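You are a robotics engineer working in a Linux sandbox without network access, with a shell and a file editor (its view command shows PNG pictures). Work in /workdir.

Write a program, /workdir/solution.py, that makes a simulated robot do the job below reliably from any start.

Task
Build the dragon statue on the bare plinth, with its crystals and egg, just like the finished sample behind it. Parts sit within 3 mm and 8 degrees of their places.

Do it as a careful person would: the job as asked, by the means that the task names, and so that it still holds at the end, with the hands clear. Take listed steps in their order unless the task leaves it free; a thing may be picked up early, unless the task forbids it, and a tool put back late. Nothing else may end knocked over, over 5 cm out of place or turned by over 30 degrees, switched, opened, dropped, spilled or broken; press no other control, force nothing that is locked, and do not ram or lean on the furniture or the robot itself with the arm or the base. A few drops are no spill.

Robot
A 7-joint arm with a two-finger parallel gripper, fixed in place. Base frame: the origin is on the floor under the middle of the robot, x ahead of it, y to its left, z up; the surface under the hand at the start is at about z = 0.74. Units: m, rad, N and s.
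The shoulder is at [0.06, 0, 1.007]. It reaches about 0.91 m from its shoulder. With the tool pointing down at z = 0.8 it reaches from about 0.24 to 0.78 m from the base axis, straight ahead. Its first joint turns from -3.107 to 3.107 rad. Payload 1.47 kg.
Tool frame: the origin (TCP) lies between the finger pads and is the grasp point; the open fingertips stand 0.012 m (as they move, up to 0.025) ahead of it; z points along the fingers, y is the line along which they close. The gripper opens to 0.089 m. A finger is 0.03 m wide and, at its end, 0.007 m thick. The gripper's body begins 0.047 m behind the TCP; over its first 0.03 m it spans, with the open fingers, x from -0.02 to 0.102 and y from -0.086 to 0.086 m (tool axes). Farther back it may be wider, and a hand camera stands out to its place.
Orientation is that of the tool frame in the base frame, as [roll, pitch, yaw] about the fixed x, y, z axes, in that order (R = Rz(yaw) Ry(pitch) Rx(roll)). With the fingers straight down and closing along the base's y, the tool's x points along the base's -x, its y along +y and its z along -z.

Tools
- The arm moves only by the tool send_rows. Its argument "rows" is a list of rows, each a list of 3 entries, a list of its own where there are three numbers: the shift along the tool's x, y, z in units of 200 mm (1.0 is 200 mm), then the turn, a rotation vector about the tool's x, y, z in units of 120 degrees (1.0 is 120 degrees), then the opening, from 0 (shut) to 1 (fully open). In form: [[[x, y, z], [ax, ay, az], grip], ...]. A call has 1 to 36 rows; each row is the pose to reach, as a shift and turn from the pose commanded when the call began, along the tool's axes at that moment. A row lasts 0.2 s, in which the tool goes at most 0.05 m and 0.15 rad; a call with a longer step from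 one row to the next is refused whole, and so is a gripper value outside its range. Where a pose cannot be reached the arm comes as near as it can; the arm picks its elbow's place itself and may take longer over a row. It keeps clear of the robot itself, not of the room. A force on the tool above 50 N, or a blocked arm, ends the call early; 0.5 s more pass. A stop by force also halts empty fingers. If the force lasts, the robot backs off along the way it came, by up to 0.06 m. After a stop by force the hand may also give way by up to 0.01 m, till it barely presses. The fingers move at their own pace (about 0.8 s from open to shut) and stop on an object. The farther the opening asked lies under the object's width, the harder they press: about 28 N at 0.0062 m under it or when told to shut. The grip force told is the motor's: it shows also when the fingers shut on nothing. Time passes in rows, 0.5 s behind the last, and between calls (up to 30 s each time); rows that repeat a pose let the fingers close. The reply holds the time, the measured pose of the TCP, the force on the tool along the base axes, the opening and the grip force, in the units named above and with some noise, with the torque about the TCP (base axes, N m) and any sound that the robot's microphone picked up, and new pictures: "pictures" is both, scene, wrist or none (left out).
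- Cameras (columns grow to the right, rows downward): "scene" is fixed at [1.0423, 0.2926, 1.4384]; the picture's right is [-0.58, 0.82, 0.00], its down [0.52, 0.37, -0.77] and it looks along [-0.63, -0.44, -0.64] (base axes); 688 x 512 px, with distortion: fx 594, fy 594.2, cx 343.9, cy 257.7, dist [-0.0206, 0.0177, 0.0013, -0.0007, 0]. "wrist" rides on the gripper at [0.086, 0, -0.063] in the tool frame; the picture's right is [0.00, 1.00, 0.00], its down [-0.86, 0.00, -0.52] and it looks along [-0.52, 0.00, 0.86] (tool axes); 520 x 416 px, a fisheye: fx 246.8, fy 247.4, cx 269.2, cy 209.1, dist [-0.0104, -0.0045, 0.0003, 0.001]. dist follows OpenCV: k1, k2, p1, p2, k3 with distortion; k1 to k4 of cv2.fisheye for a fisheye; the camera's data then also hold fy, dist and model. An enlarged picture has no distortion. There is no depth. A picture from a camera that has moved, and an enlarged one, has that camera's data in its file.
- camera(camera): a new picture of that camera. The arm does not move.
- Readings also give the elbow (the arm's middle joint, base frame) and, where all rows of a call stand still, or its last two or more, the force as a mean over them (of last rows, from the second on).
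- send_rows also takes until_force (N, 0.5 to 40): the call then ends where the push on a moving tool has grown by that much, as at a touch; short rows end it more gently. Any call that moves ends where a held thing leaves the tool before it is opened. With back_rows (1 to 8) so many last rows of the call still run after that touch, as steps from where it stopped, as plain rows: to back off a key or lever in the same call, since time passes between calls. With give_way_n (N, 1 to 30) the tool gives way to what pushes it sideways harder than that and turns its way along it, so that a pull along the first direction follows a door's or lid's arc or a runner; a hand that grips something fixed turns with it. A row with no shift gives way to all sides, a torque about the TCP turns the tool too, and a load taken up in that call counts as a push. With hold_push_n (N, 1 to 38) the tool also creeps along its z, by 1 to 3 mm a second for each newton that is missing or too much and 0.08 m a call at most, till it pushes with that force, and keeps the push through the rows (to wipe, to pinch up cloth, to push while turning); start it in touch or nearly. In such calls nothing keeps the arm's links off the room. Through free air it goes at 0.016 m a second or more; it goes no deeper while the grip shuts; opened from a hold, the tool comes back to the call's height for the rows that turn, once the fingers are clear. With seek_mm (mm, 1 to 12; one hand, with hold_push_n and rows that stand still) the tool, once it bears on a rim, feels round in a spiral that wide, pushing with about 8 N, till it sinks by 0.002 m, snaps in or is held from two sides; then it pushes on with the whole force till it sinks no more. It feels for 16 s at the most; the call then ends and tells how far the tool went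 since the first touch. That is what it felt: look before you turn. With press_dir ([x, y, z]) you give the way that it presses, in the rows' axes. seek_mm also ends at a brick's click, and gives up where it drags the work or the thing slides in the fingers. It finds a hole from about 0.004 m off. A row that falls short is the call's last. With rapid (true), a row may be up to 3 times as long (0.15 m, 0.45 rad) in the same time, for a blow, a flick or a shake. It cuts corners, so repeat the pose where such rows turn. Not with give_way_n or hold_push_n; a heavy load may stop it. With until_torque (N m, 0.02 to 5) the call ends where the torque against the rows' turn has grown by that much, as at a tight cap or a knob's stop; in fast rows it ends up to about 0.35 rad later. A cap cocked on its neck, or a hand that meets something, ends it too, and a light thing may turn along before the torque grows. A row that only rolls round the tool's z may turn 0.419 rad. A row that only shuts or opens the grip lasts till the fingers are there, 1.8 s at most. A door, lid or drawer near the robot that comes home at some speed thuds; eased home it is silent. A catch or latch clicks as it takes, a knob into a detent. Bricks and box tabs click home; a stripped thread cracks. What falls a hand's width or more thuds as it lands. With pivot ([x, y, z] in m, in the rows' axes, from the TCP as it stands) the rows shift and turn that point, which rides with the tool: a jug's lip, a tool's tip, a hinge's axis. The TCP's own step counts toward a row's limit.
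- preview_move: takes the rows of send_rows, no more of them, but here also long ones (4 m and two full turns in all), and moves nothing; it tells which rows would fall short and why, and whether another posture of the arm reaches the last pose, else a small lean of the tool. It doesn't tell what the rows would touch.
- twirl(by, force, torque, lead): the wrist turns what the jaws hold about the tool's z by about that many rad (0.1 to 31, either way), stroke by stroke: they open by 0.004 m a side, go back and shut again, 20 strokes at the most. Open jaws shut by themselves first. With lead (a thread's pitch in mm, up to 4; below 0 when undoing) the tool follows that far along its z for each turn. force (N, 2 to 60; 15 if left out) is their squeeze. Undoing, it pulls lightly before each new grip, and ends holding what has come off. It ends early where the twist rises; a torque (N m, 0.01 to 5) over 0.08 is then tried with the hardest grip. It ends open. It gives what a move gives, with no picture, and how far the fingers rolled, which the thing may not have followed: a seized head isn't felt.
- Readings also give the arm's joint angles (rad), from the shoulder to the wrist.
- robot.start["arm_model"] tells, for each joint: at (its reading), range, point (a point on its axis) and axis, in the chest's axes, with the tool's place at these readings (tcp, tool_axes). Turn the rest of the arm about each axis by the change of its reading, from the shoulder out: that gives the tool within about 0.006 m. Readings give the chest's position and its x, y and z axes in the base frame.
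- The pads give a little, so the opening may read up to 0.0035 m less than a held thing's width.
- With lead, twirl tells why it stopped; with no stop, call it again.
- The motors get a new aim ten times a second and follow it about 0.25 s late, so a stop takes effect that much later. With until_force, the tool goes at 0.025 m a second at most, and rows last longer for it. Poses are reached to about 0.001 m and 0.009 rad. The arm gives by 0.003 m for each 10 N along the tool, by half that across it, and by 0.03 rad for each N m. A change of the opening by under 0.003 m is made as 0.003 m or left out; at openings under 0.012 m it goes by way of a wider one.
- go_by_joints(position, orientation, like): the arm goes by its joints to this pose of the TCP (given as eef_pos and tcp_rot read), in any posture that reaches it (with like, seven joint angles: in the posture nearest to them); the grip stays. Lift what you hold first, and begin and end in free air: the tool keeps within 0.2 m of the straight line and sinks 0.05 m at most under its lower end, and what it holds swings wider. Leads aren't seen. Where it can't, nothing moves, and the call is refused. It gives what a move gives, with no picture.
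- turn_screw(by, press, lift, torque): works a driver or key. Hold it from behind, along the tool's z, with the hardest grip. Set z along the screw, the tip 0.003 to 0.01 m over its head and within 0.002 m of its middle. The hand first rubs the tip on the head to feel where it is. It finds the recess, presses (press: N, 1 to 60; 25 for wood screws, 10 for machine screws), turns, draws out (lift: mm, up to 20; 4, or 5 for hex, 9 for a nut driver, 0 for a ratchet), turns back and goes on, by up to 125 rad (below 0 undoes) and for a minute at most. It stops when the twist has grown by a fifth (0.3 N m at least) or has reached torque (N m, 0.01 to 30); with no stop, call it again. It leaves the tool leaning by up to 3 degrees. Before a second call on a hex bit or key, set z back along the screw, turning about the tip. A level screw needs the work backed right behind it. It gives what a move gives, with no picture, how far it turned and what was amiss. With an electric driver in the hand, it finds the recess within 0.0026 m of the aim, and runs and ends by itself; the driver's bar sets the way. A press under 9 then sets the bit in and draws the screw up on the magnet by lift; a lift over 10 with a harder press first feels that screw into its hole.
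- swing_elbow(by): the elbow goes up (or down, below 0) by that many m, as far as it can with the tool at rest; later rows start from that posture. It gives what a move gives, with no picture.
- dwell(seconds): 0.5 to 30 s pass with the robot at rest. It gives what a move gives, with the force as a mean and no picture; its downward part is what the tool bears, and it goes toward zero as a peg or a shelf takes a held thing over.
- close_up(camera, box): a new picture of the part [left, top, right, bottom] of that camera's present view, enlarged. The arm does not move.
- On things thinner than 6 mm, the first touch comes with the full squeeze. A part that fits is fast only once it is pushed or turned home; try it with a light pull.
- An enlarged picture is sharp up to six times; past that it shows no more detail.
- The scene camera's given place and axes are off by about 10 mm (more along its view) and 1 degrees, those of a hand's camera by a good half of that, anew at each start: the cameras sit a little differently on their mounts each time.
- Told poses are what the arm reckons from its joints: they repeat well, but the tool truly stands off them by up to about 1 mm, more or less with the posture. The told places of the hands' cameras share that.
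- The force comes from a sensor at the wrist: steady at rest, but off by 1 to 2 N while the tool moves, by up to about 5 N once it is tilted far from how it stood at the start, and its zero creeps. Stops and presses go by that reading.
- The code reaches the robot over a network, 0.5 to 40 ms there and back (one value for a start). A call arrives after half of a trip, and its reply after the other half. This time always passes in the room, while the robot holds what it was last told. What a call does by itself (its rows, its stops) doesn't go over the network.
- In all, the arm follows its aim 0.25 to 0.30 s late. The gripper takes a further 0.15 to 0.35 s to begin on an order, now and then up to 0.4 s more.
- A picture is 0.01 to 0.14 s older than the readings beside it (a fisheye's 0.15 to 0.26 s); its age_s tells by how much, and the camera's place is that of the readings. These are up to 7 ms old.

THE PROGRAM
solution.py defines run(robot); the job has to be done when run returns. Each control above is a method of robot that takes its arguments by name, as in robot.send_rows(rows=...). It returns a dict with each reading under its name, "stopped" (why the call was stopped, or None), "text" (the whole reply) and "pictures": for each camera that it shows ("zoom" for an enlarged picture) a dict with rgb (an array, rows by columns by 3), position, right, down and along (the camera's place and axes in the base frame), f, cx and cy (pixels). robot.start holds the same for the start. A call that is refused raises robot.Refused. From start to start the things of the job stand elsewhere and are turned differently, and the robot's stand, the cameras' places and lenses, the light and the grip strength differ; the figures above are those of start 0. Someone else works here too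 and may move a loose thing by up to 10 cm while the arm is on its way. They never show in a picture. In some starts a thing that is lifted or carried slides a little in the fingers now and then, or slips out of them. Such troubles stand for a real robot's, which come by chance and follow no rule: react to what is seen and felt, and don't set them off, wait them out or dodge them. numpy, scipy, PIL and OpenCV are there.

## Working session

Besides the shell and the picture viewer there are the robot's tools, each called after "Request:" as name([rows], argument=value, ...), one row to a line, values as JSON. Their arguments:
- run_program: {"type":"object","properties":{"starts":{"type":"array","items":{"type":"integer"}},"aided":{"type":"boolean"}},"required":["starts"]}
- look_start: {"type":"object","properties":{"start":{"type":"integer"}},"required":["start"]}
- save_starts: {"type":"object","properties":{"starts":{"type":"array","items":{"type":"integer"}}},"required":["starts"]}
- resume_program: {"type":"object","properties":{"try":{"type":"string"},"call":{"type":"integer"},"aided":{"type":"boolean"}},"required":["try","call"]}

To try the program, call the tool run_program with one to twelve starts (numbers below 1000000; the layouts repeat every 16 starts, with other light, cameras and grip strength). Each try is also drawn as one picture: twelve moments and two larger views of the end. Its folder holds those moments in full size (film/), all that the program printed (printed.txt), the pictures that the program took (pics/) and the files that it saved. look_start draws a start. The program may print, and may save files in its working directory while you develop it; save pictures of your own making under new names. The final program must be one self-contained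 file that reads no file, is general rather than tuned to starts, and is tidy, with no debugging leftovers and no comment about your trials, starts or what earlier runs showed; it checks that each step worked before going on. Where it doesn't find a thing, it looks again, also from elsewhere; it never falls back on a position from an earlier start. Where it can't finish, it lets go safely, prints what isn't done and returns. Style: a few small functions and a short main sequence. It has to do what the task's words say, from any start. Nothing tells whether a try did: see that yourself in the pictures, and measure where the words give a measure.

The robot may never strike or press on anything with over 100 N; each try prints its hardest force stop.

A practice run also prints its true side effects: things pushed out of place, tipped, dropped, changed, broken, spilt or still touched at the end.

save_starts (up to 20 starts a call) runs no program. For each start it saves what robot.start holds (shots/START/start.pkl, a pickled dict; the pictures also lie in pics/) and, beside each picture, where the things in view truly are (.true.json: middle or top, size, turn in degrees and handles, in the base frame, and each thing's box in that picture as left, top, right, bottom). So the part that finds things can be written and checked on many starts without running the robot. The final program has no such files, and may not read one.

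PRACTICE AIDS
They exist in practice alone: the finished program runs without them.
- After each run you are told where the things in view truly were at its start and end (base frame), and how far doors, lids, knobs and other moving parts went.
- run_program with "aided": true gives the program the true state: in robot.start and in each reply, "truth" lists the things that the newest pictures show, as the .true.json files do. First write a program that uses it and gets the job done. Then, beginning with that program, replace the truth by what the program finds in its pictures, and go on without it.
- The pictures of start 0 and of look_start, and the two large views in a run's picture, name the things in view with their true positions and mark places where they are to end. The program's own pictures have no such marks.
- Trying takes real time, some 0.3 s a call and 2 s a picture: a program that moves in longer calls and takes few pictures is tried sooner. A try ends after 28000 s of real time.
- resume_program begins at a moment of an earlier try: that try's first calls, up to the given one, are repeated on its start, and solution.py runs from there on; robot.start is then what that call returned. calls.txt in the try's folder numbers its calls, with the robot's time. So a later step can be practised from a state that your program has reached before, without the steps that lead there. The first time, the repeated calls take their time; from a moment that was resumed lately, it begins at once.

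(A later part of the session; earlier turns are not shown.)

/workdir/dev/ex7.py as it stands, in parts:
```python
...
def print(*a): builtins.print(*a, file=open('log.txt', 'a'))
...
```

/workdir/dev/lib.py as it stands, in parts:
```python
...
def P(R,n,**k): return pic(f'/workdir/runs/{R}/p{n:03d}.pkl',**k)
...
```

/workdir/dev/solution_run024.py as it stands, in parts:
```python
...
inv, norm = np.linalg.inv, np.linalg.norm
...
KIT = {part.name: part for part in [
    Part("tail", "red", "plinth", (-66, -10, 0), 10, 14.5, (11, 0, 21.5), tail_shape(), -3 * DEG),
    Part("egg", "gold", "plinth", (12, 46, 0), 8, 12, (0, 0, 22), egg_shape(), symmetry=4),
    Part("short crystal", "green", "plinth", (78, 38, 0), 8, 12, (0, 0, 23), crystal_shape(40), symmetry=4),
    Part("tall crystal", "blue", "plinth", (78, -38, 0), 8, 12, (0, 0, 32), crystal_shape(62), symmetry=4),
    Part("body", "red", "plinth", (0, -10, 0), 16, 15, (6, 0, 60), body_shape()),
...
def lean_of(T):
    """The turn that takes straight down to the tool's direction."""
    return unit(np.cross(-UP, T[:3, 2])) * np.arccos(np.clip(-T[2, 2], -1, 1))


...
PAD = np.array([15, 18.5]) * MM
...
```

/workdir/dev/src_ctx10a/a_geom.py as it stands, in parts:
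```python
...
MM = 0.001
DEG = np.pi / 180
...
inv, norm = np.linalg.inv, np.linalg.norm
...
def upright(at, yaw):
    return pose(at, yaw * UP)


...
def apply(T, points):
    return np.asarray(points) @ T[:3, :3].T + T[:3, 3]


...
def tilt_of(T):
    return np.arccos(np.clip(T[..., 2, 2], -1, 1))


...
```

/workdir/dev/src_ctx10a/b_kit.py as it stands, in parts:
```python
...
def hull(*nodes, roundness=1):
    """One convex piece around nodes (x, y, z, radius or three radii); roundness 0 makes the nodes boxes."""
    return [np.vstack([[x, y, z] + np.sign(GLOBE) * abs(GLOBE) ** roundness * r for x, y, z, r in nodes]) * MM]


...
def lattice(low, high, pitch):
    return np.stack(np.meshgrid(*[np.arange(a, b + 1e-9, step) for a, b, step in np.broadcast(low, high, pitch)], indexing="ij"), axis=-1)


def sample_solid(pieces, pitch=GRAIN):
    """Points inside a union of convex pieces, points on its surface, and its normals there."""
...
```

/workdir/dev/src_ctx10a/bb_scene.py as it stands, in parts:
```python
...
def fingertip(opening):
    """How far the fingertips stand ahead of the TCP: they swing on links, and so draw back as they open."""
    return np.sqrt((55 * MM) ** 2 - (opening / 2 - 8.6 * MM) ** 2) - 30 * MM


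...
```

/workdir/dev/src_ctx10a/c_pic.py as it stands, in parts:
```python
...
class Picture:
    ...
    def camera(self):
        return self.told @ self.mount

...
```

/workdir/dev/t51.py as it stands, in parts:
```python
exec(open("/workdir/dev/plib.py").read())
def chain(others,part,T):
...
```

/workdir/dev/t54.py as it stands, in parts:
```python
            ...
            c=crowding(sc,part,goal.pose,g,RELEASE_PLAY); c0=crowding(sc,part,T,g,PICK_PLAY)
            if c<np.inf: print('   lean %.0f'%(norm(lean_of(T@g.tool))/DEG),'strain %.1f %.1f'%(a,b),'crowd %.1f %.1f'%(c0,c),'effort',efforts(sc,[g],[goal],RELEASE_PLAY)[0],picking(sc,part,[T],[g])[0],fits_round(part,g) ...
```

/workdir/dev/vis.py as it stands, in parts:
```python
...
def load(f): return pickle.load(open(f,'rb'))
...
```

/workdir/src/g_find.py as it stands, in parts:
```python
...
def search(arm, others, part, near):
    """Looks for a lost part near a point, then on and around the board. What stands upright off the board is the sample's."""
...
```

```bash
cd /workdir; cat > /tmp/a.py <<'EOF'
import glob,re,collections,numpy as np
for run in sorted({d[5:8] for d in glob.glob('runs/*')}):
    for d in sorted(glob.glob(f'runs/{run}*'),key=lambda d:int(d.split('start')[1])):
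        try: L=open(d+'/log.txt').read().splitlines()
        except: continue
        held=None; k=0; part=None; risk=None; ev=[]; first=False; np_=0
        for l in L:
            w=l.split()
            if len(w)<2: continue
            if w[1]=='====': part=' '.join(w[2:-2])
            if w[1]=='plan' and 'pick lean' in l: risk=float(re.search(r'risk (\S+)',l)[1])
            if w[1]=='pick' and w[2]=='True': held=float(w[0]); k+=1; first=True; np_+=not risk
            if w[1] in('INJECT','plug_in','set_down') and w[2]!='False': held=None
            if risk: continue
            if w[1]=='fit_in_hand' and first and float(w[2])>.6:
                first=False; m=re.search(r'tip \[(.*?)\] turn \[(.*?)\]',l); tip,turn=(np.array(x.split(),float) for x in m.groups())
                if np.linalg.norm(tip)>5 or np.linalg.norm(turn)>7: ev.append(f'{part[:7]}#{k}~z{tip[2]:.0f}/{turn[1]:.0f}d')
            if held and 'left the tool' in l: ev.append(f"{part[:7]}#{k}OUT+{float(w[0])-held:.0f}"); held=None
        if ev and np_: print(d[5:],np_,' '.join(ev))
EOF
python3 /tmp/a.py
```

```text
021_start60 9 left wi#8OUT+3
022_start63 9 short c#3~z-5/0d
023_start74 13 neck#11OUT+5
025_start79 16 tall cr#16~z-5/0d neck#18OUT+4
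025_start80 16 head#25~z31/33d
025_start81 15 neck#19~z20/1d right w#23~z6/-3d left wi#24OUT+4
025_start84 8 body#11OUT+4
027_start110 12 body#9OUT+4 body#13~z26/-4d neck#14OUT+6 right w#18~z-4/-26d left wi#25~z-6/4d
027_start113 13 tail#6~z6/-8d neck#14OUT+20 right w#18~z6/-15d left wi#19~z-30/64d
027_start115 12 neck#10OUT+22 neck#13OUT+22
027_start116 12 body#11OUT+4 body#13~z26/-15d
027_start117 12 body#18~z5/3d right w#20OUT+2 left wi#21OUT+5
```

```bash
cd /workdir; show(){ awk -v a=$2 -v b=$3 '$1>=a && $1<=b' runs/027_start$1/log.txt | grep -v "calibrate\|match_plinth\|follow_plinth" | cut -c1-230; echo; }; show 119 1900 2400; cat > /tmp/a.py <<'EOF'
exec(open("/workdir/dev/plib.py").read())
import re
R='runs/027_start119'
ims=[]
for l in open(R+'/log.txt'):
    t=float(l.split()[0])
    if 1950<t<2500 and 'closed' in l:
        for n in re.findall(r' p(\d+)',l)[:2]:
            im=cv2.resize(P('027_start119',int(n)).lens['rgb'],(400,400)); im=np.clip((im/255.)**.7*255,0,255).astype(np.uint8); cv2.putText(im,f'p{n}',(5,20),0,.7,(255,255,0),2); ims.append(im)
ims=ims[:8]
cv2.imwrite('v/a.png',np.vstack([np.hstack(ims[i:i+4]) for i in (0,4)])[...,::-1])
EOF
python3 /tmp/a.py
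```

```text
1903.9 plan board cost 14.4 rise 31 lean 11 roll -1.1 width 77.1 risk 4.8 () k27 | pick lean 9 roll 1.1 of 1912 (2.0s)
1925.8    closed p294 p295 opening 78.9 force [ 0.6 -0.5  1.7] [ 673.1 -372.6  782.9] yaw 7 tilt 94.6 | err [-2.3  1.4  1.6] true yaw -173.0 tilt 95 age 0
1927.6 pick True opening 78.9 of 77.1 call 1225 (0.3s)
1948.0 fit_in_hand 0.90 474 tip [-0.9 -1.  -2. ] turn [-0.4  0.1 -0.5] open 78.9 [ 603.4 -352.8  848.4] yaw 82 tilt 92.8 | err [-1.5  1.6  3.4] true yaw -98.0 tilt 93 age 0 k28 (0.4s)
1959.6 set_down None (0.0s)
2058.5 identify left wing 0.87 [599.3  48.6 779.9] yaw -177 tilt 88.6 | err [-0.3 -2.3  1.3] true yaw 3.0 tilt 89 age 0 p318 k29 (30.0s)
2103.1 plan stand cost 0.1 rise 0 lean 44 roll -0.8 width 76.3 risk 5.6 () k30 | pick lean 45 roll -1.3 of 1562 (0.3s)
2118.4       STOP send_rows stopped in row 1: the held thing left the tool; the commanded pose is now the measured one
2119.4 pick False opening 65.3 of 76.3 call 1330 (0.0s)
2179.0 identify left wing 0.87 [624.   44.6 779.6] yaw -154 tilt 87.6 | err [ 0.4 -1.8  0.5] true yaw 26.0 tilt 88 age 0 p337 k31 (15.2s)
2226.6 plan stand cost 0.1 rise 0 lean 43 roll -0.8 width 76.0 risk 6.0 () k32 | pick lean 45 roll -1.7 of 1616 (0.4s)
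2244.1 pick False opening 66.0 of 76.0 call 1400 (0.0s)
2298.7 identify left wing 0.82 [646.   47.8 780.8] yaw -134 tilt 89.5 | err [ 0.8 -0.8  1. ] true yaw 47.0 tilt 90 age 0 p356 k33 (15.9s)
2345.8 plan stand cost 0.0 rise 0 lean 54 roll 0.7 width 77.0 risk 9.0 () k34 | pick lean 36 roll -2.2 of 1736 (0.6s)
2362.8 pick False opening 66.5 of 77.0 call 1470 (0.0s)
Traceback (most recent call last):
  File "/tmp/a.py", line 11, in <module>
    cv2.imwrite('v/a.png',np.vstack([np.hstack(ims[i:i+4]) for i in (0,4)])[...,::-1])
                                     ~~~~~~~~~^^^^^^^^^^^^
ValueError: need at least one array to concatenate
```

View /workdir/v/a.png

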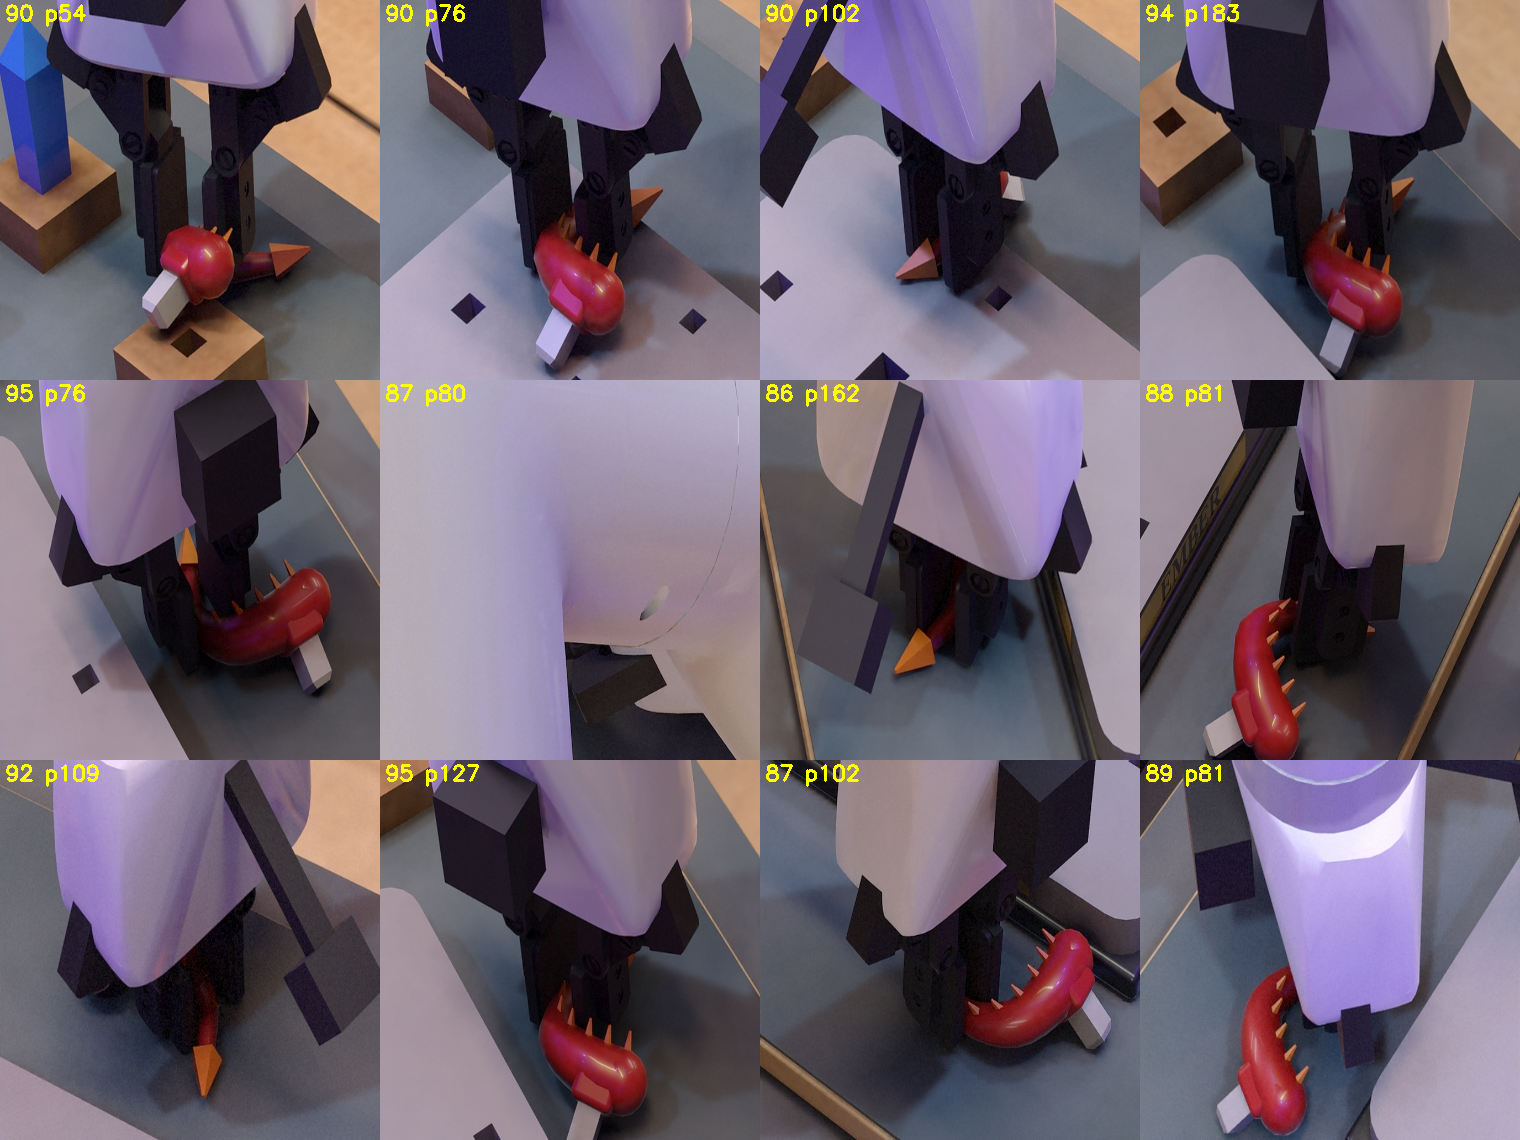

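```bash
cd /workdir; cat > /tmp/a.py <<'EOF'
exec(open("/workdir/dev/plib.py").read())
import re
cases=[]
for R in sorted(glob.glob('runs/02[57]*')):
    last=None
    for l in open(R+'/log.txt'):
        w=l.split()
        if len(w)<2: continue
        if w[1]=='plan' and 'pick lean' in l and (m:=re.search(r' k(\d+)',l)):
            d=NS(**load(R+'/k%03d_plan.pkl'%int(m[1]))); last=(d,float(re.search(r'risk (\S+)',l)[1]),m[1]) if 'wing' in d.part else None
        elif w[1]=='plan': last=None
        if w[1]=='pick' and last and last[1]>0: cases.append([R[-3:].strip('t'),*last,w[2]=='True',float(w[4]),float(w[0])]); last=None
        if 'left the tool' in l and cases and cases[-1][4] is True and cases[-1][0]==R[-3:].strip('t') and 0<float(w[0])-cases[-1][6]<70: cases[-1][4]='slip'
pickle.dump(cases,open('/tmp/wcases.pkl','wb'))
S=2.0; tiles=[]
for s,d,risk,k,ok,op,_ in cases:
    part=KIT[d.part]; F=upright((0,0,0),-part.grip_yaw); t,wd,_=d.choice; t=F@t
    im=np.full((300,280,3),255,np.uint8)
    uv=lambda p:(np.c_[p[:,0]/MM+25,120-p[:,2]/MM]*S).astype(np.int32)
    for piece in part.skin+part.peg: cv2.fillConvexPoly(im,cv2.convexHull(uv(apply(F,piece))),(200,120,120))
    pad=fingertip(wd)-PAD[1]; G=lattice((-.015,0,pad-PAD[1]),(.015,0,pad+PAD[1]),.0005).reshape(-1,3)
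    for side in (-1,1):
        q=apply(t,G+[0,side*wd/2,0]); q=q[abs(q[:,1])<2.5*MM]
        for u in uv(q): cv2.circle(im,tuple(map(int,u)),1,(0,0,0),-1)
    cv2.putText(im,f'{s} k{k} w{wd/MM:.0f} r{risk} {ok} {op:.0f} t{tilt_of(d.start)/DEG:.0f}',(2,14),0,.45,(0,130,0) if ok is True else (255,0,0),1); tiles.append((str(ok),im))
print(Counter(o for o,_ in tiles)); tiles.sort(key=lambda t:t[0])
for name,sel in (('a',[t for o,t in tiles if o=='False'][::2][:24]),('b',[t for o,t in tiles if o!='False'][-36:])):
    while len(sel)%6: sel.append(sel[0]*0)
    cv2.imwrite(f'v/{name}.png',np.vstack([np.hstack(sel[i:i+6]) for i in range(0,len(sel),6)])[...,::-1])
EOF
python3 /tmp/a.py
```

```text
Counter({'False': 53, 'True': 46, 'slip': 9})
```

View /workdir/v/a.png

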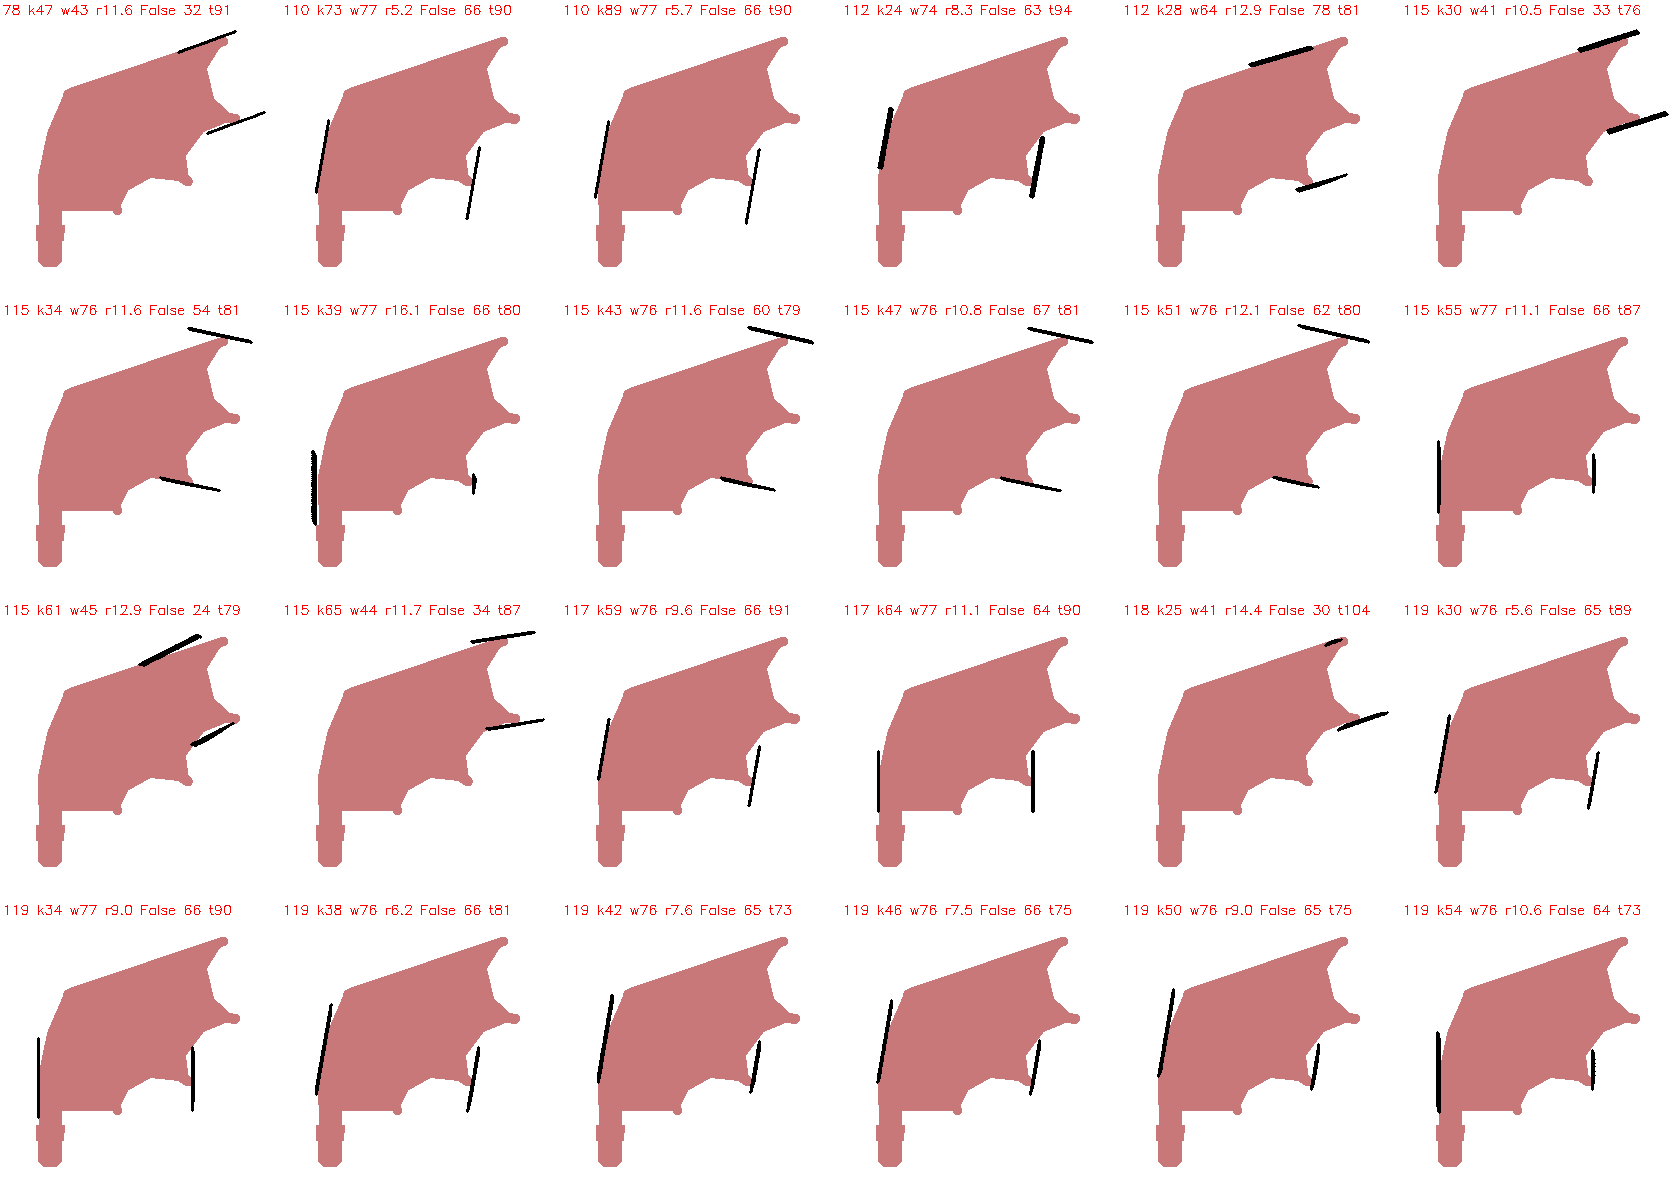

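View /workdir/v/b.png

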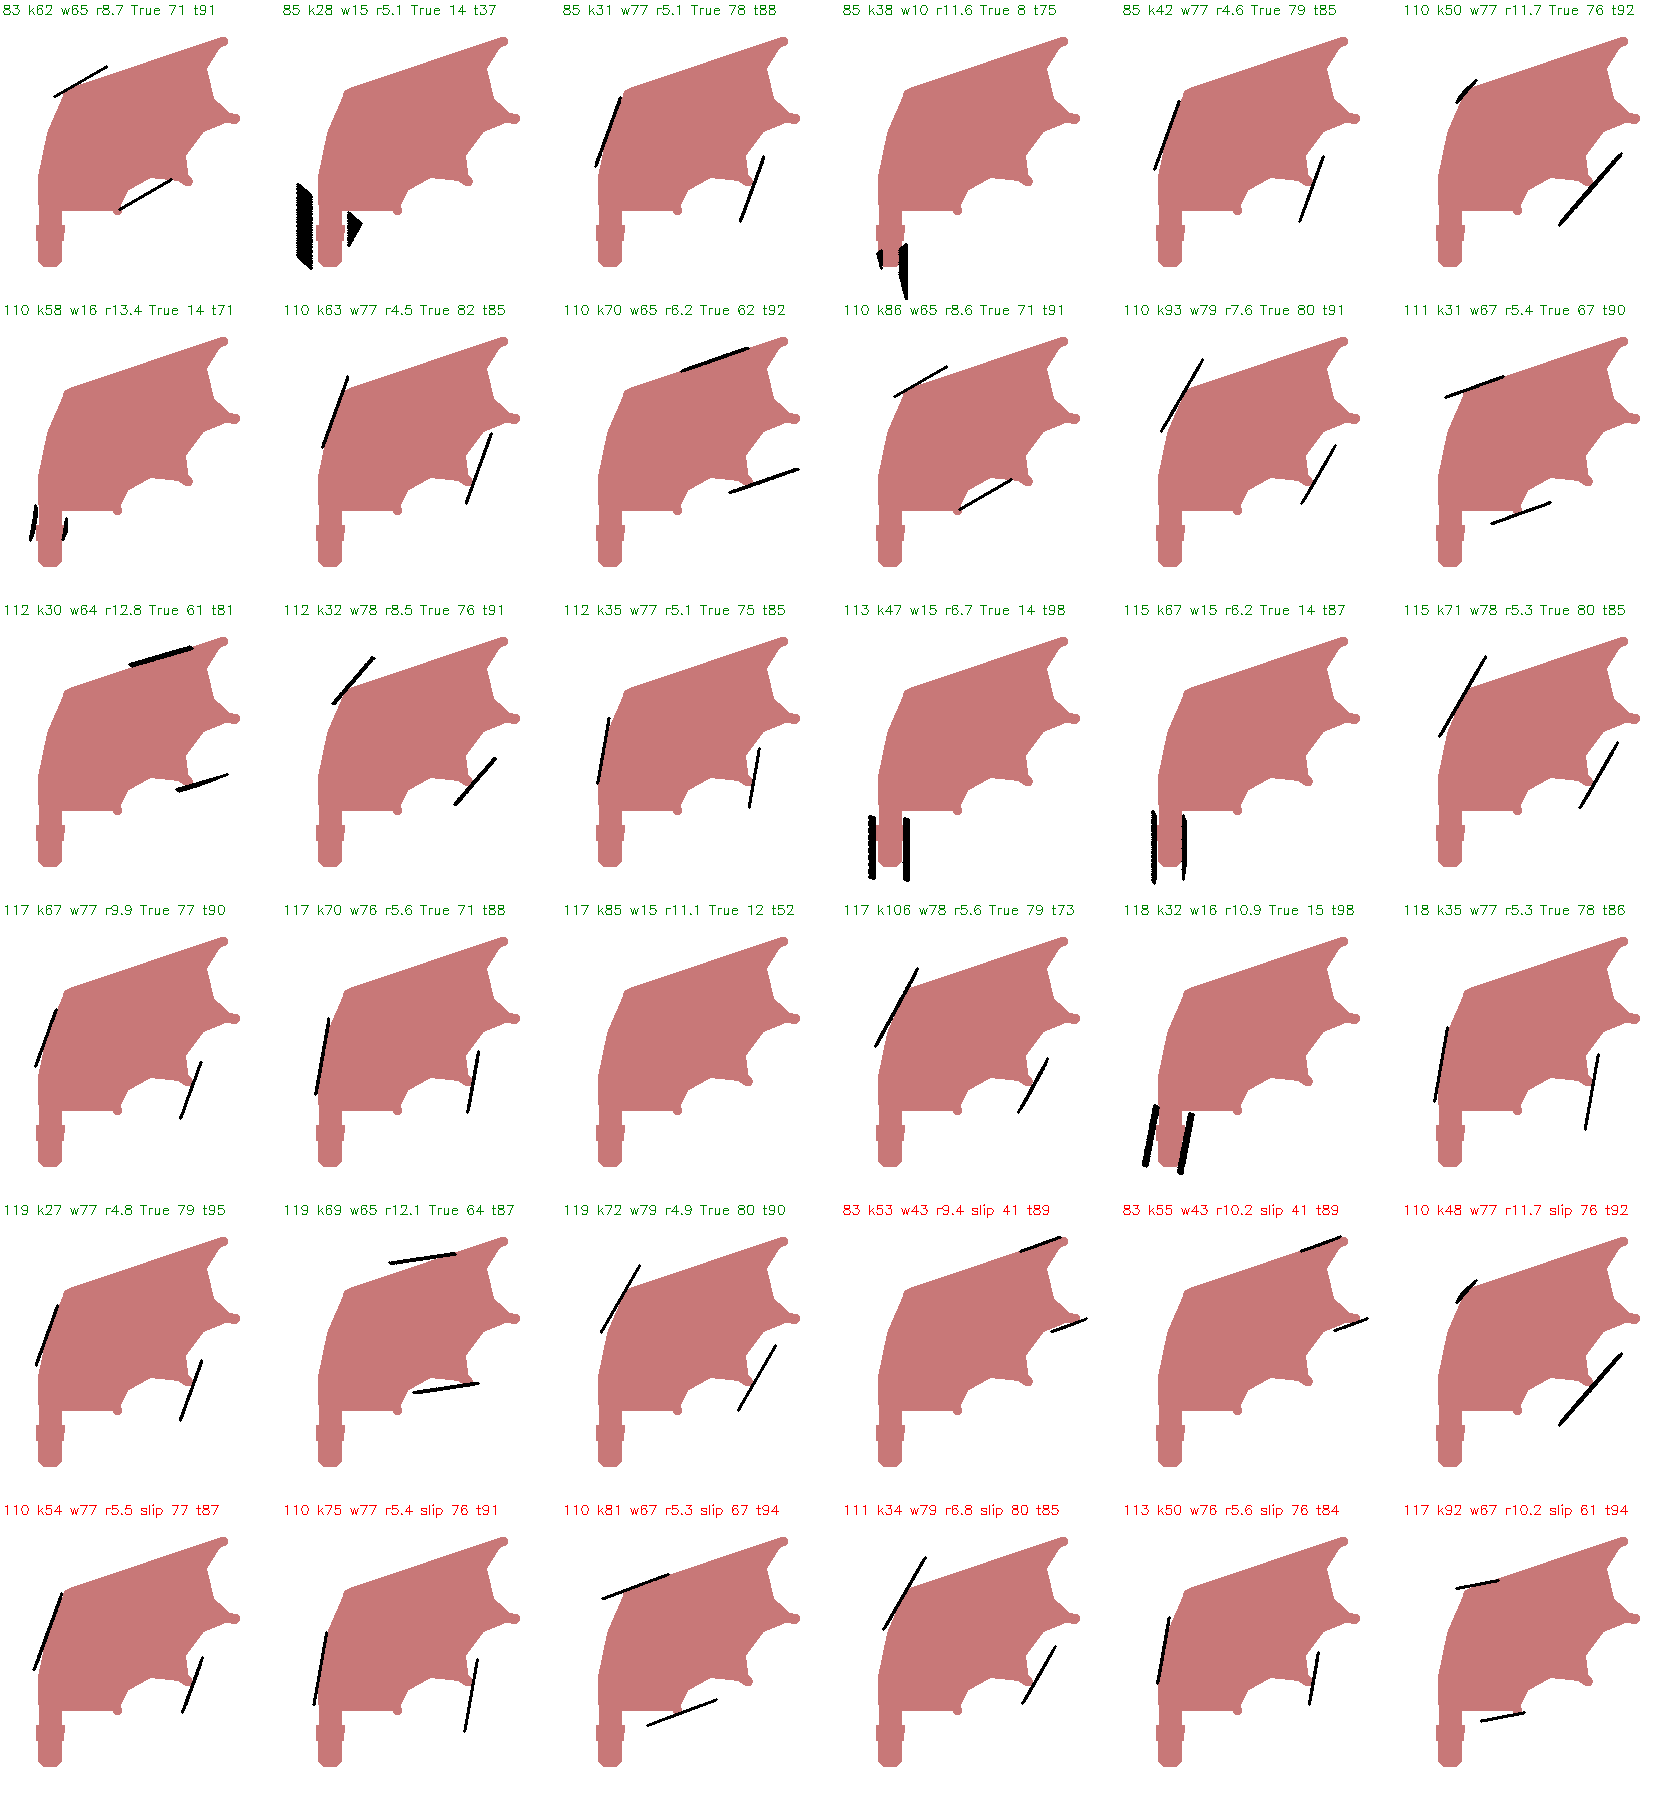

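```bash
cd /workdir; sed -n 1320,1332p runs/027_start119/calls.txt; cat > solution.py <<'EOF'
import numpy as np, pickle
from PIL import Image
def run(robot):
    r = robot.start
    cam = robot.camera(camera="scene")["pictures"]["scene"]
    q = np.array(r["eef_pos"]) - cam["position"]; z = q @ cam["along"]
    u, v = cam["cx"] + cam["f"] * (q @ cam["right"]) / z, cam["cy"] + cam["f"] * (q @ cam["down"]) / z
    box = [int(u - 65), int(v - 60), int(u + 65), int(v + 60)]
    for k, w in enumerate([89, 84, 80, 77, 74, 71, 68, 64]):
        r = robot.send_rows(rows=[[[0, 0, 0], [0, 0, 0], min(1, w / 89)]] * 2)
        a = robot.close_up(camera="scene", box=box); b = robot.camera(camera="wrist")
        Image.fromarray(a["pictures"]["zoom"]["rgb"]).save(f"s{k}.png"); Image.fromarray(b["pictures"]["wrist"]["rgb"]).save(f"w{k}.png")
        t = [t for t in (b.get("truth") or []) + (a.get("truth") or []) if "left" in t["name"]]
        print(w, r["opening"], r["gripper_force"], r["ft_force"], r["stopped"], t and (t[0]["centre"], t[0]["yaw"], t[0]["tilt"]))
EOF
```

```text
1320 2103.1 s dwell
1321 2103.1 s close_up
1322 2106.5 s send_rows
1323 2108.3 s go_by_joints
1324 2110.4 s send_rows
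1325 2113.7 s send_rows
1326 2114.7 s dwell
1327 2115.4 s send_rows
1328 2116.4 s dwell
1329 2118.4 s send_rows
1330 2119.4 s dwell
1331 2120.6 s send_rows
1332 2121.9 s send_rows
```

Request:
resume_program(try="027_start119", call=1328, aided=true)

```text
start 119: the program ran to its end; ended at 2146 s after 25 calls; force stops 0; side effects: none; picture: runs/028_start119/film.png
truly, at the start (base frame, m): dragon body middle [0.535, 0.012, 0.803], turned -90.0 degrees; dragon tail middle [0.533, -0.369, 0.793], turned -90.0 degrees; tall crystal middle [0.53, -0.48, 0.799], turned -90.0 degrees; short crystal middle [0.63, 0.1, 0.788], turned -90.0 degrees; dragon egg middle [0.53, 0.105, 0.785], turned -90.0 degrees; right dragon wing middle [0.711, -0.396, 0.817], turned -90.0 degrees; left dragon wing middle [0.713, 0.034, 0.817], turned -90.0 degrees; dragon neck middle [0.628, -0.46, 0.792], turned 0.0 degrees; dragon head middle [0.62, -0.005, 0.79], turned -90.0 degrees; reel deck rewind button middle [0.44, 0.475, 0.894], slid to -0.0 (shut 0.0, open 0.002); reel deck wind button middle [0.482, 0.475, 0.894], slid to -0.0 (shut 0.0, open 0.002); reel deck play button middle [0.524, 0.475, 0.894], slid to -0.0 (shut 0.0, open 0.002); reel deck stop button middle [0.566, 0.475, 0.894], slid to -0.0 (shut 0.0, open 0.002); reel deck speed knob middle [0.195, 0.475, 0.9], turned to 0.0 degrees (shut 0.0, open 60.0); reel deck zero button middle [0.608, 0.475, 0.894], slid to -0.0 (shut 0.0, open 0.002); red patch plug middle [0.702, 0.214, 0.747], turned 180.0 degrees
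truly, at the end (base frame, m): dragon body middle [0.753, -0.225, 0.787], turned -97.0 degrees; dragon tail middle [0.633, -0.267, 0.803], turned -90.0 degrees; tall crystal middle [0.678, -0.113, 0.809], turned -90.0 degrees; short crystal middle [0.602, -0.113, 0.798], turned -90.0 degrees; dragon egg middle [0.594, -0.178, 0.795], turned -90.0 degrees; right dragon wing middle [0.671, -0.243, 0.808], turned -87.0 degrees; left dragon wing middle [0.717, 0.031, 0.817], turned -92.0 degrees; dragon neck middle [0.628, -0.46, 0.792], turned -1.0 degrees; dragon head middle [0.62, -0.005, 0.79], turned -90.0 degrees; red patch plug middle [0.702, 0.214, 0.747], turned 180.0 degrees; red patch plug middle [0.788, 0.214, 0.747], turned 180.0 degrees; green patch plug middle [0.827, 0.214, 0.747], turned -180.0 degrees; red patch lead middle [0.745, 0.32, 0.743]; figurine board middle [0.62, -0.19, 0.764], turned -90.0 degrees; bare dragon plinth middle [0.64, -0.19, 0.77], turned -90.0 degrees; sample dragon statue middle [0.901, -0.017, 0.841], turned -93.0 degrees
truly, parts that move: reel deck rewind button slides from 0 (shut) to 2 (open) mm: -0 at the start, -0 to -0 on the way, -0 at the end; reel deck wind button slides from 0 (shut) to 2 (open) mm: -0 at the start, -0 to -0 on the way, -0 at the end; reel deck play button slides from 0 (shut) to 2 (open) mm: -0 at the start, -0 to -0 on the way, -0 at the end; reel deck stop button slides from 0 (shut) to 2 (open) mm: -0 at the start, -0 to -0 on the way, -0 at the end; reel deck speed knob turns from 0 (shut) to 60 (open) degrees: 0 at the start, 0 to 0 on the way, 0 at the end; reel deck zero button slides from 0 (shut) to 2 (open) mm: -0 at the start, -0 to -0 on the way, -0 at the end
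89 0.0872 0.1 [-0.3, 0.0, -0.9] None ([0.717, 0.031, 0.817], -92.0, 6)
84 0.0843 0.0 [0.2, -0.2, -0.9] None ([0.717, 0.031, 0.817], -92.0, 6)
80 0.0804 0.0 [0.0, -0.1, -0.9] None ([0.717, 0.031, 0.817], -92.0, 6)
77 0.0772 0.0 [0.1, -0.4, -0.8] None ([0.717, 0.031, 0.817], -92.0, 6)
74 0.0745 0.0 [0.0, -0.3, -0.9] None ([0.717, 0.031, 0.817], -92.0, 6)
71 0.0712 0.1 [-0.1, -0.1, -1.0] None ([0.717, 0.031, 0.817], -92.0, 6)
68 0.0683 0.0 [0.0, -0.4, -0.7] None ([0.717, 0.031, 0.817], -92.0, 6)
64 0.0644 0.1 [0.1, -0.3, -0.7] None ([0.717, 0.031, 0.817], -92.0, 6)
```

```bash
cd /workdir; cp dev/solution_run024.py solution.py; cat > /tmp/a.py <<'EOF'
exec(open("/workdir/dev/plib.py").read())
cases=load('/tmp/wcases.pkl'); S=2.0; tiles=[]
for s,d,risk,k,ok,op,_ in cases:
    if ok is not False or s not in('119','110','117','112'): continue
    f=glob.glob(f'runs/027_start{s}/k%03d_identify.pkl'%(int(k)+1))
    if not f: continue
    e=NS(**load(f[0])); part=KIT[d.part]; F=upright((0,0,0),-part.grip_yaw); t0,wd,_=d.choice
    im=np.full((300,280,3),255,np.uint8)
    uv=lambda p:(np.c_[p[:,0]/MM+25,120-p[:,2]/MM]*S).astype(np.int32)
    for piece in part.skin+part.peg: cv2.fillConvexPoly(im,cv2.convexHull(uv(apply(F,piece))),(200,120,120))
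    for t,w,c in ((F@t0,wd,(0,0,0)),(F@inv(e.pose)@d.start@t0,op*MM,(0,0,255))):
        pad=fingertip(w)-PAD[1]; G=lattice((-.015,0,pad-PAD[1]),(.015,0,pad+PAD[1]),.0005).reshape(-1,3)
        for side in (-1,1):
            q=apply(t,G+[0,side*w/2,0]); q=q[abs(q[:,1])<2.5*MM]
            for u in uv(q): cv2.circle(im,tuple(map(int,u)),1,c,-1)
    t=F@t0; tip=apply(inv(t),np.array([69,0,29.3])*MM)/MM; cv2.arrowedLine(im,tuple(map(int,uv(t[None,:3,3])[0])),tuple(map(int,uv(apply(t,[[0,0,.03]]))[0])),(0,150,0),2)
    cv2.putText(im,f'{s} k{k} w{wd/MM:.0f} {op:.0f} t{tilt_of(d.start)/DEG:.0f} l{norm(lean_of(d.start@t0))/DEG:.0f}',(2,14),0,.45,(0,0,0),1)
    cv2.putText(im,f'tip x{tip[0]:.0f} z-ft {tip[2]-fingertip(wd)/MM:.0f} open {tip[2]-fingertip(.089)/MM:.0f} tz{apply(d.start@inv(F),np.array([69,0,29.3])*MM)[2]/MM:.0f}',(2,290),0,.45,(0,0,0),1); tiles.append(im)
sel=tiles[:24]
while len(sel)%6: sel.append(sel[0]*0)
cv2.imwrite('v/a.png',np.vstack([np.hstack(sel[i:i+6]) for i in range(0,len(sel),6)])[...,::-1])
for s,d,risk,k,ok,op,_ in cases:
    part=KIT[d.part]; F=upright((0,0,0),-part.grip_yaw); t0,wd,_=d.choice; t=F@t0
    if wd>.072 and ok is not False:
        tip=apply(inv(t),np.array([69,0,29.3])*MM)/MM; print(s,k,ok,op,'dir %.0f'%np.degrees(np.arctan(t[2,1]/t[0,1])),'tip x%.0f z-ft %.0f'%(tip[0],tip[2]-fingertip(wd)/MM),'lean %.0f'%(norm(lean_of(d.start@t0))/DEG))
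EOF
python3 /tmp/a.py
```

```text
78 53 True 78.4 dir -20 tip x4 z-ft -8 lean 27
80 44 True 82.9 dir -20 tip x-7 z-ft -8 lean 27
80 48 True 81.6 dir -20 tip x-2 z-ft -11 lean 36
81 66 True 80.4 dir -20 tip x1 z-ft -9 lean 36
82 34 True 79.1 dir -30 tip x-5 z-ft -5 lean 36
82 43 True 75.2 dir -10 tip x5 z-ft -9 lean 45
83 48 True 79.2 dir -20 tip x6 z-ft -8 lean 36
85 31 True 78.5 dir -20 tip x3 z-ft -9 lean 27
85 42 True 79.2 dir -20 tip x4 z-ft -9 lean 27
110 48 slip 75.6 dir -41 tip x-3 z-ft -19 lean 45
110 50 True 76.1 dir -41 tip x-3 z-ft -19 lean 45
110 54 slip 77.3 dir -20 tip x-7 z-ft -10 lean 45
110 63 True 81.6 dir -20 tip x-7 z-ft -7 lean 27
110 75 slip 76.1 dir -10 tip x7 z-ft -12 lean 36
110 93 True 79.7 dir -30 tip x0 z-ft -6 lean 45
111 34 slip 79.5 dir -30 tip x-8 z-ft -10 lean 63
112 32 True 76.4 dir -41 tip x2 z-ft -20 lean 0
112 35 True 74.9 dir -10 tip x6 z-ft -8 lean 45
113 50 slip 75.7 dir -10 tip x-7 z-ft -7 lean 45
115 71 True 80.5 dir -30 tip x-4 z-ft -10 lean 54
117 67 True 77.4 dir -20 tip x-4 z-ft -3 lean 0
117 70 True 71.0 dir -10 tip x4 z-ft -8 lean 36
117 106 True 78.7 dir -29 tip x-6 z-ft -9 lean 27
118 35 True 77.5 dir -10 tip x4 z-ft -14 lean 27
119 27 True 78.9 dir -20 tip x3 z-ft -15 lean 9
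119 72 True 79.6 dir -30 tip x-4 z-ft -11 lean 54
```

View /workdir/v/a.png

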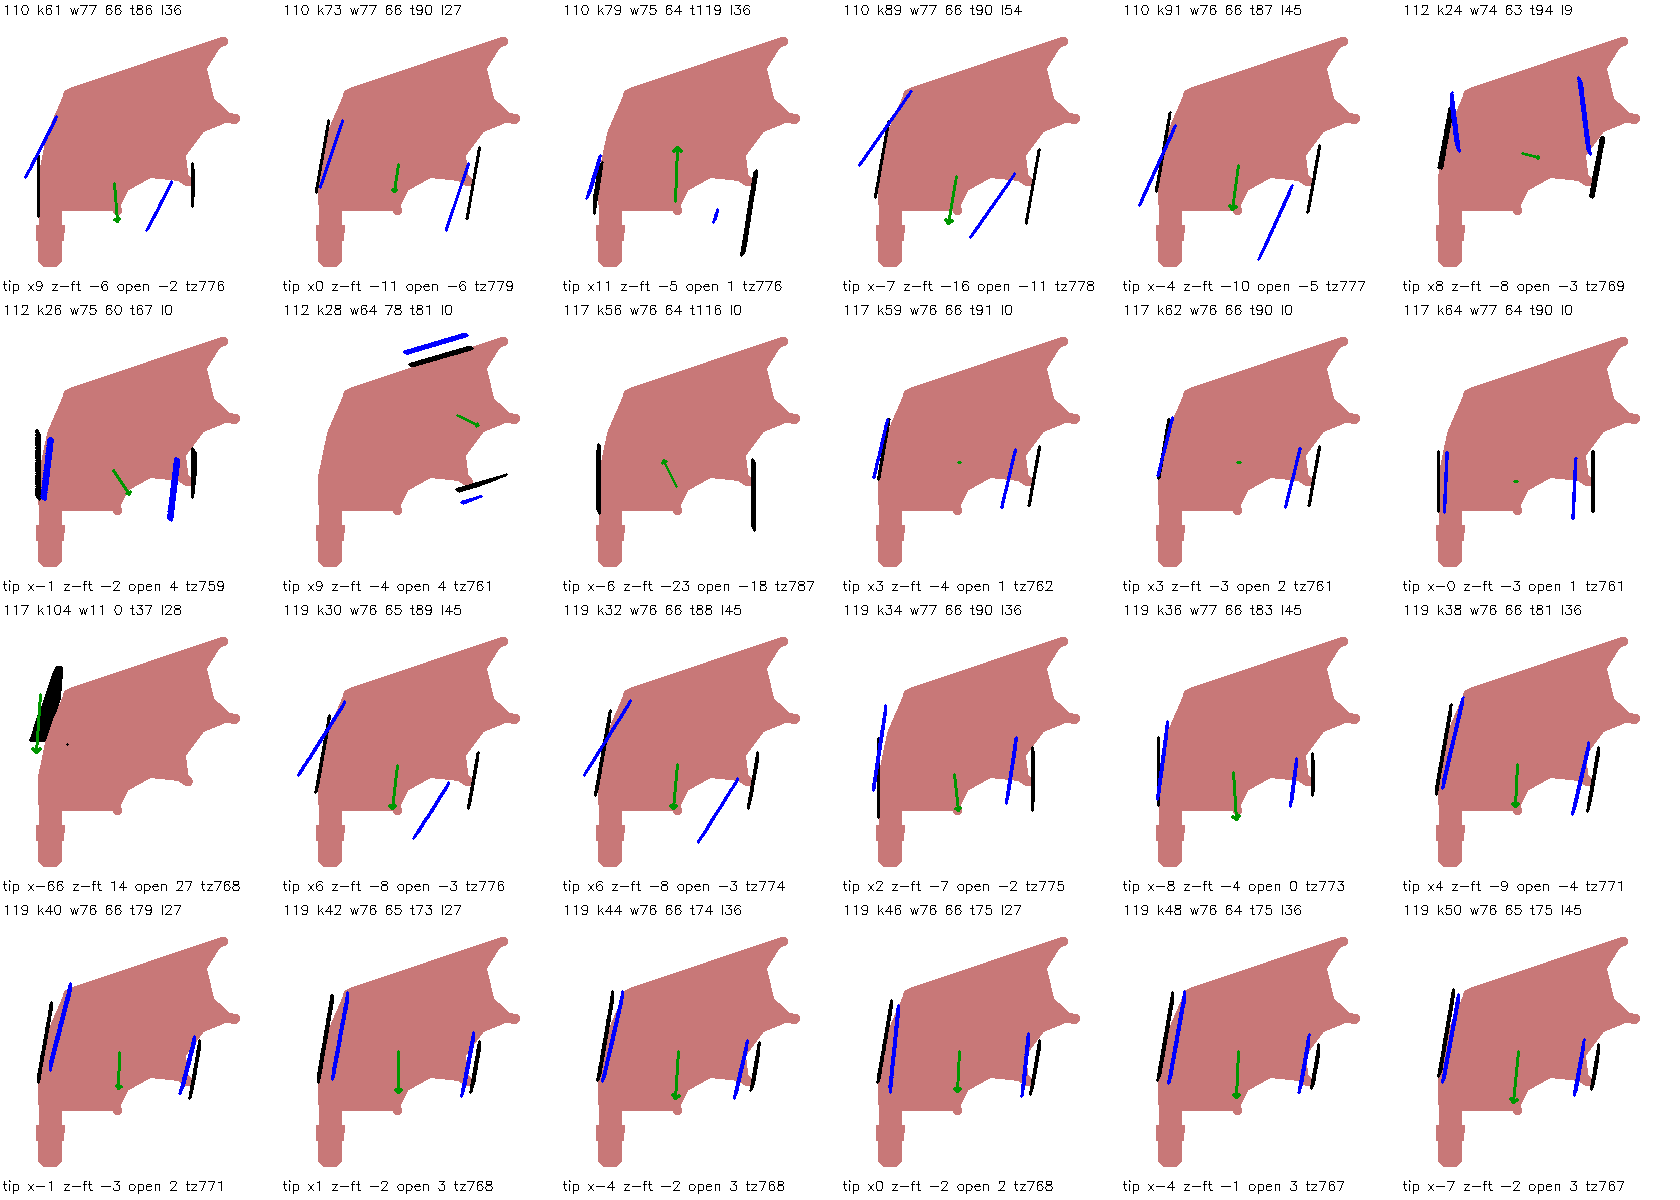

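```bash
cd /workdir; cat > /tmp/a.py <<'EOF'
exec(open("/workdir/dev/plib.py").read())
import re
# openings against the pose seen in the hand
tips=[(86.8, 0, 99.4), (92.7, 0, 60.6), (69.0, 0, 29.3), (33.8, 0, 14.8),(3,0,14.8)]
fan=[hull(*[(*c,(0,2.4,0)) for c in ((10.6,0,71.8),*e)])[0] for e in zip(tips,tips[1:])]
full=[hull(*[(*c,(0,2.4,0)) for c in ((10.6,0,71.8),(0,0,0),*tips)])[0]]
for f in sorted(glob.glob('runs/02[357]*/k*_hand.pkl')):
    d=NS(**load(f))
    if 'wing' not in d.part or d.width<.03: continue
    R=os.path.dirname(f); k=int(f[-12:-9]); line=[l for l in open(R+'/log.txt') if f' k{k} ' in l and 'fit_in_hand' in l][0]
    if float(line.split()[2])<.85: continue
    op=float(re.search(r'open (\S+)',line)[1])*MM; part=KIT[d.part]; F=upright((0,0,0),part.grip_yaw); out=[]
    for extra in ([],fan,full):
        pts=np.vstack([part.solid]+[sample_solid([apply(F,p)],1*MM)[1] for p in extra]); q=apply(d.pose,pts); pad=fingertip(op)-PAD[1]
        m=(abs(q[:,0])<PAD[0])&(abs(q[:,2]-pad)<PAD[1]); out.append(np.ptp(q[m,1])/MM-op/MM)
    t=inv(F)@inv(d.pose); print(R[5:],k,'dir %4.0f'%np.degrees(np.arctan(t[2,1]/t[0,1])),'open %.1f'%(op/MM),np.round(out,1))
EOF
python3 /tmp/a.py | sort -k4,4n
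```

```text
023_start71 37 dir  -83 open 66.9 [3.7 3.7 7.6]
027_start119 70 dir  -75 open 64.4 [-0.9  1.7  1.8]
023_start70 32 dir  -71 open 62.1 [3.4 3.4 3.4]
023_start70 40 dir  -71 open 67.2 [-0.5 -0.5 -0.5]
027_start110 71 dir  -71 open 61.7 [3.3 3.3 3.3]
027_start111 32 dir  -71 open 67.2 [-0.1 -0.1 -0.1]
025_start82 41 dir  -70 open 67.5 [-0.5 -0.5 -0.5]
025_start83 59 dir  -70 open 61.9 [3.9 3.9 3.9]
023_start70 27 dir  -69 open 67.5 [-0.4 -0.4 -0.4]
023_start76 45 dir  -69 open 61.6 [4.1 4.1 4.1]
025_start81 64 dir  -69 open 61.2 [4.3 4.3 4.3]
023_start76 47 dir  -67 open 61.6 [3.6 3.6 3.6]
027_start110 87 dir  -62 open 70.3 [-5.4 -1.9 -1.8]
025_start83 63 dir  -61 open 71.2 [-6.3 -2.4 -2.4]
023_start70 42 dir  -51 open 48.1 [-0.8  3.   3.1]
027_start110 51 dir  -43 open 75.1 [0.1 0.1 0.1]
027_start112 33 dir  -41 open 76.4 [0.7 0.7 0.7]
027_start111 35 dir  -32 open 78.0 [0.4 0.4 0.4]
027_start115 72 dir  -32 open 78.9 [-0.3 -0.3 -0.3]
027_start110 94 dir  -31 open 79.7 [-0.8 -0.8 -0.8]
027_start119 73 dir  -30 open 79.6 [-0.7 -0.7 -0.7]
025_start82 35 dir  -29 open 79.1 [-1. -1. -1.]
027_start117 107 dir  -29 open 78.7 [-0.5 -0.5 -0.5]
027_start110 64 dir  -23 open 81.6 [-4.2 -1.2 -1.3]
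025_start80 45 dir  -22 open 82.9 [-5.6 -1.6 -1.5]
025_start80 49 dir  -22 open 81.6 [-4.2 -1.3 -1. ]
025_start78 54 dir  -21 open 78.4 [-1.4 -0.7 -0.7]
025_start81 67 dir  -21 open 80.4 [-3.4 -1.5 -1.4]
025_start85 32 dir  -21 open 78.5 [-1.4 -0.9 -0.9]
025_start85 43 dir  -21 open 79.2 [-2.1 -1.  -0.9]
027_start117 68 dir  -21 open 77.4 [-0.3 -0.3 -0.3]
025_start83 49 dir  -20 open 78.8 [-1.4 -0.4 -0.6]
027_start112 36 dir  -20 open 74.9 [1.8 1.8 1.8]
027_start119 28 dir  -20 open 78.9 [-1.9 -1.  -1. ]
025_start82 44 dir  -19 open 75.2 [0.6 0.6 0.6]
027_start110 76 dir  -18 open 76.1 [0.7 0.7 0.7]
027_start118 36 dir  -16 open 77.5 [-0.6 -0.6 -0.6]
027_start117 71 dir   -2 open 10.2 [-0.8 -0.8 -0.8]
```

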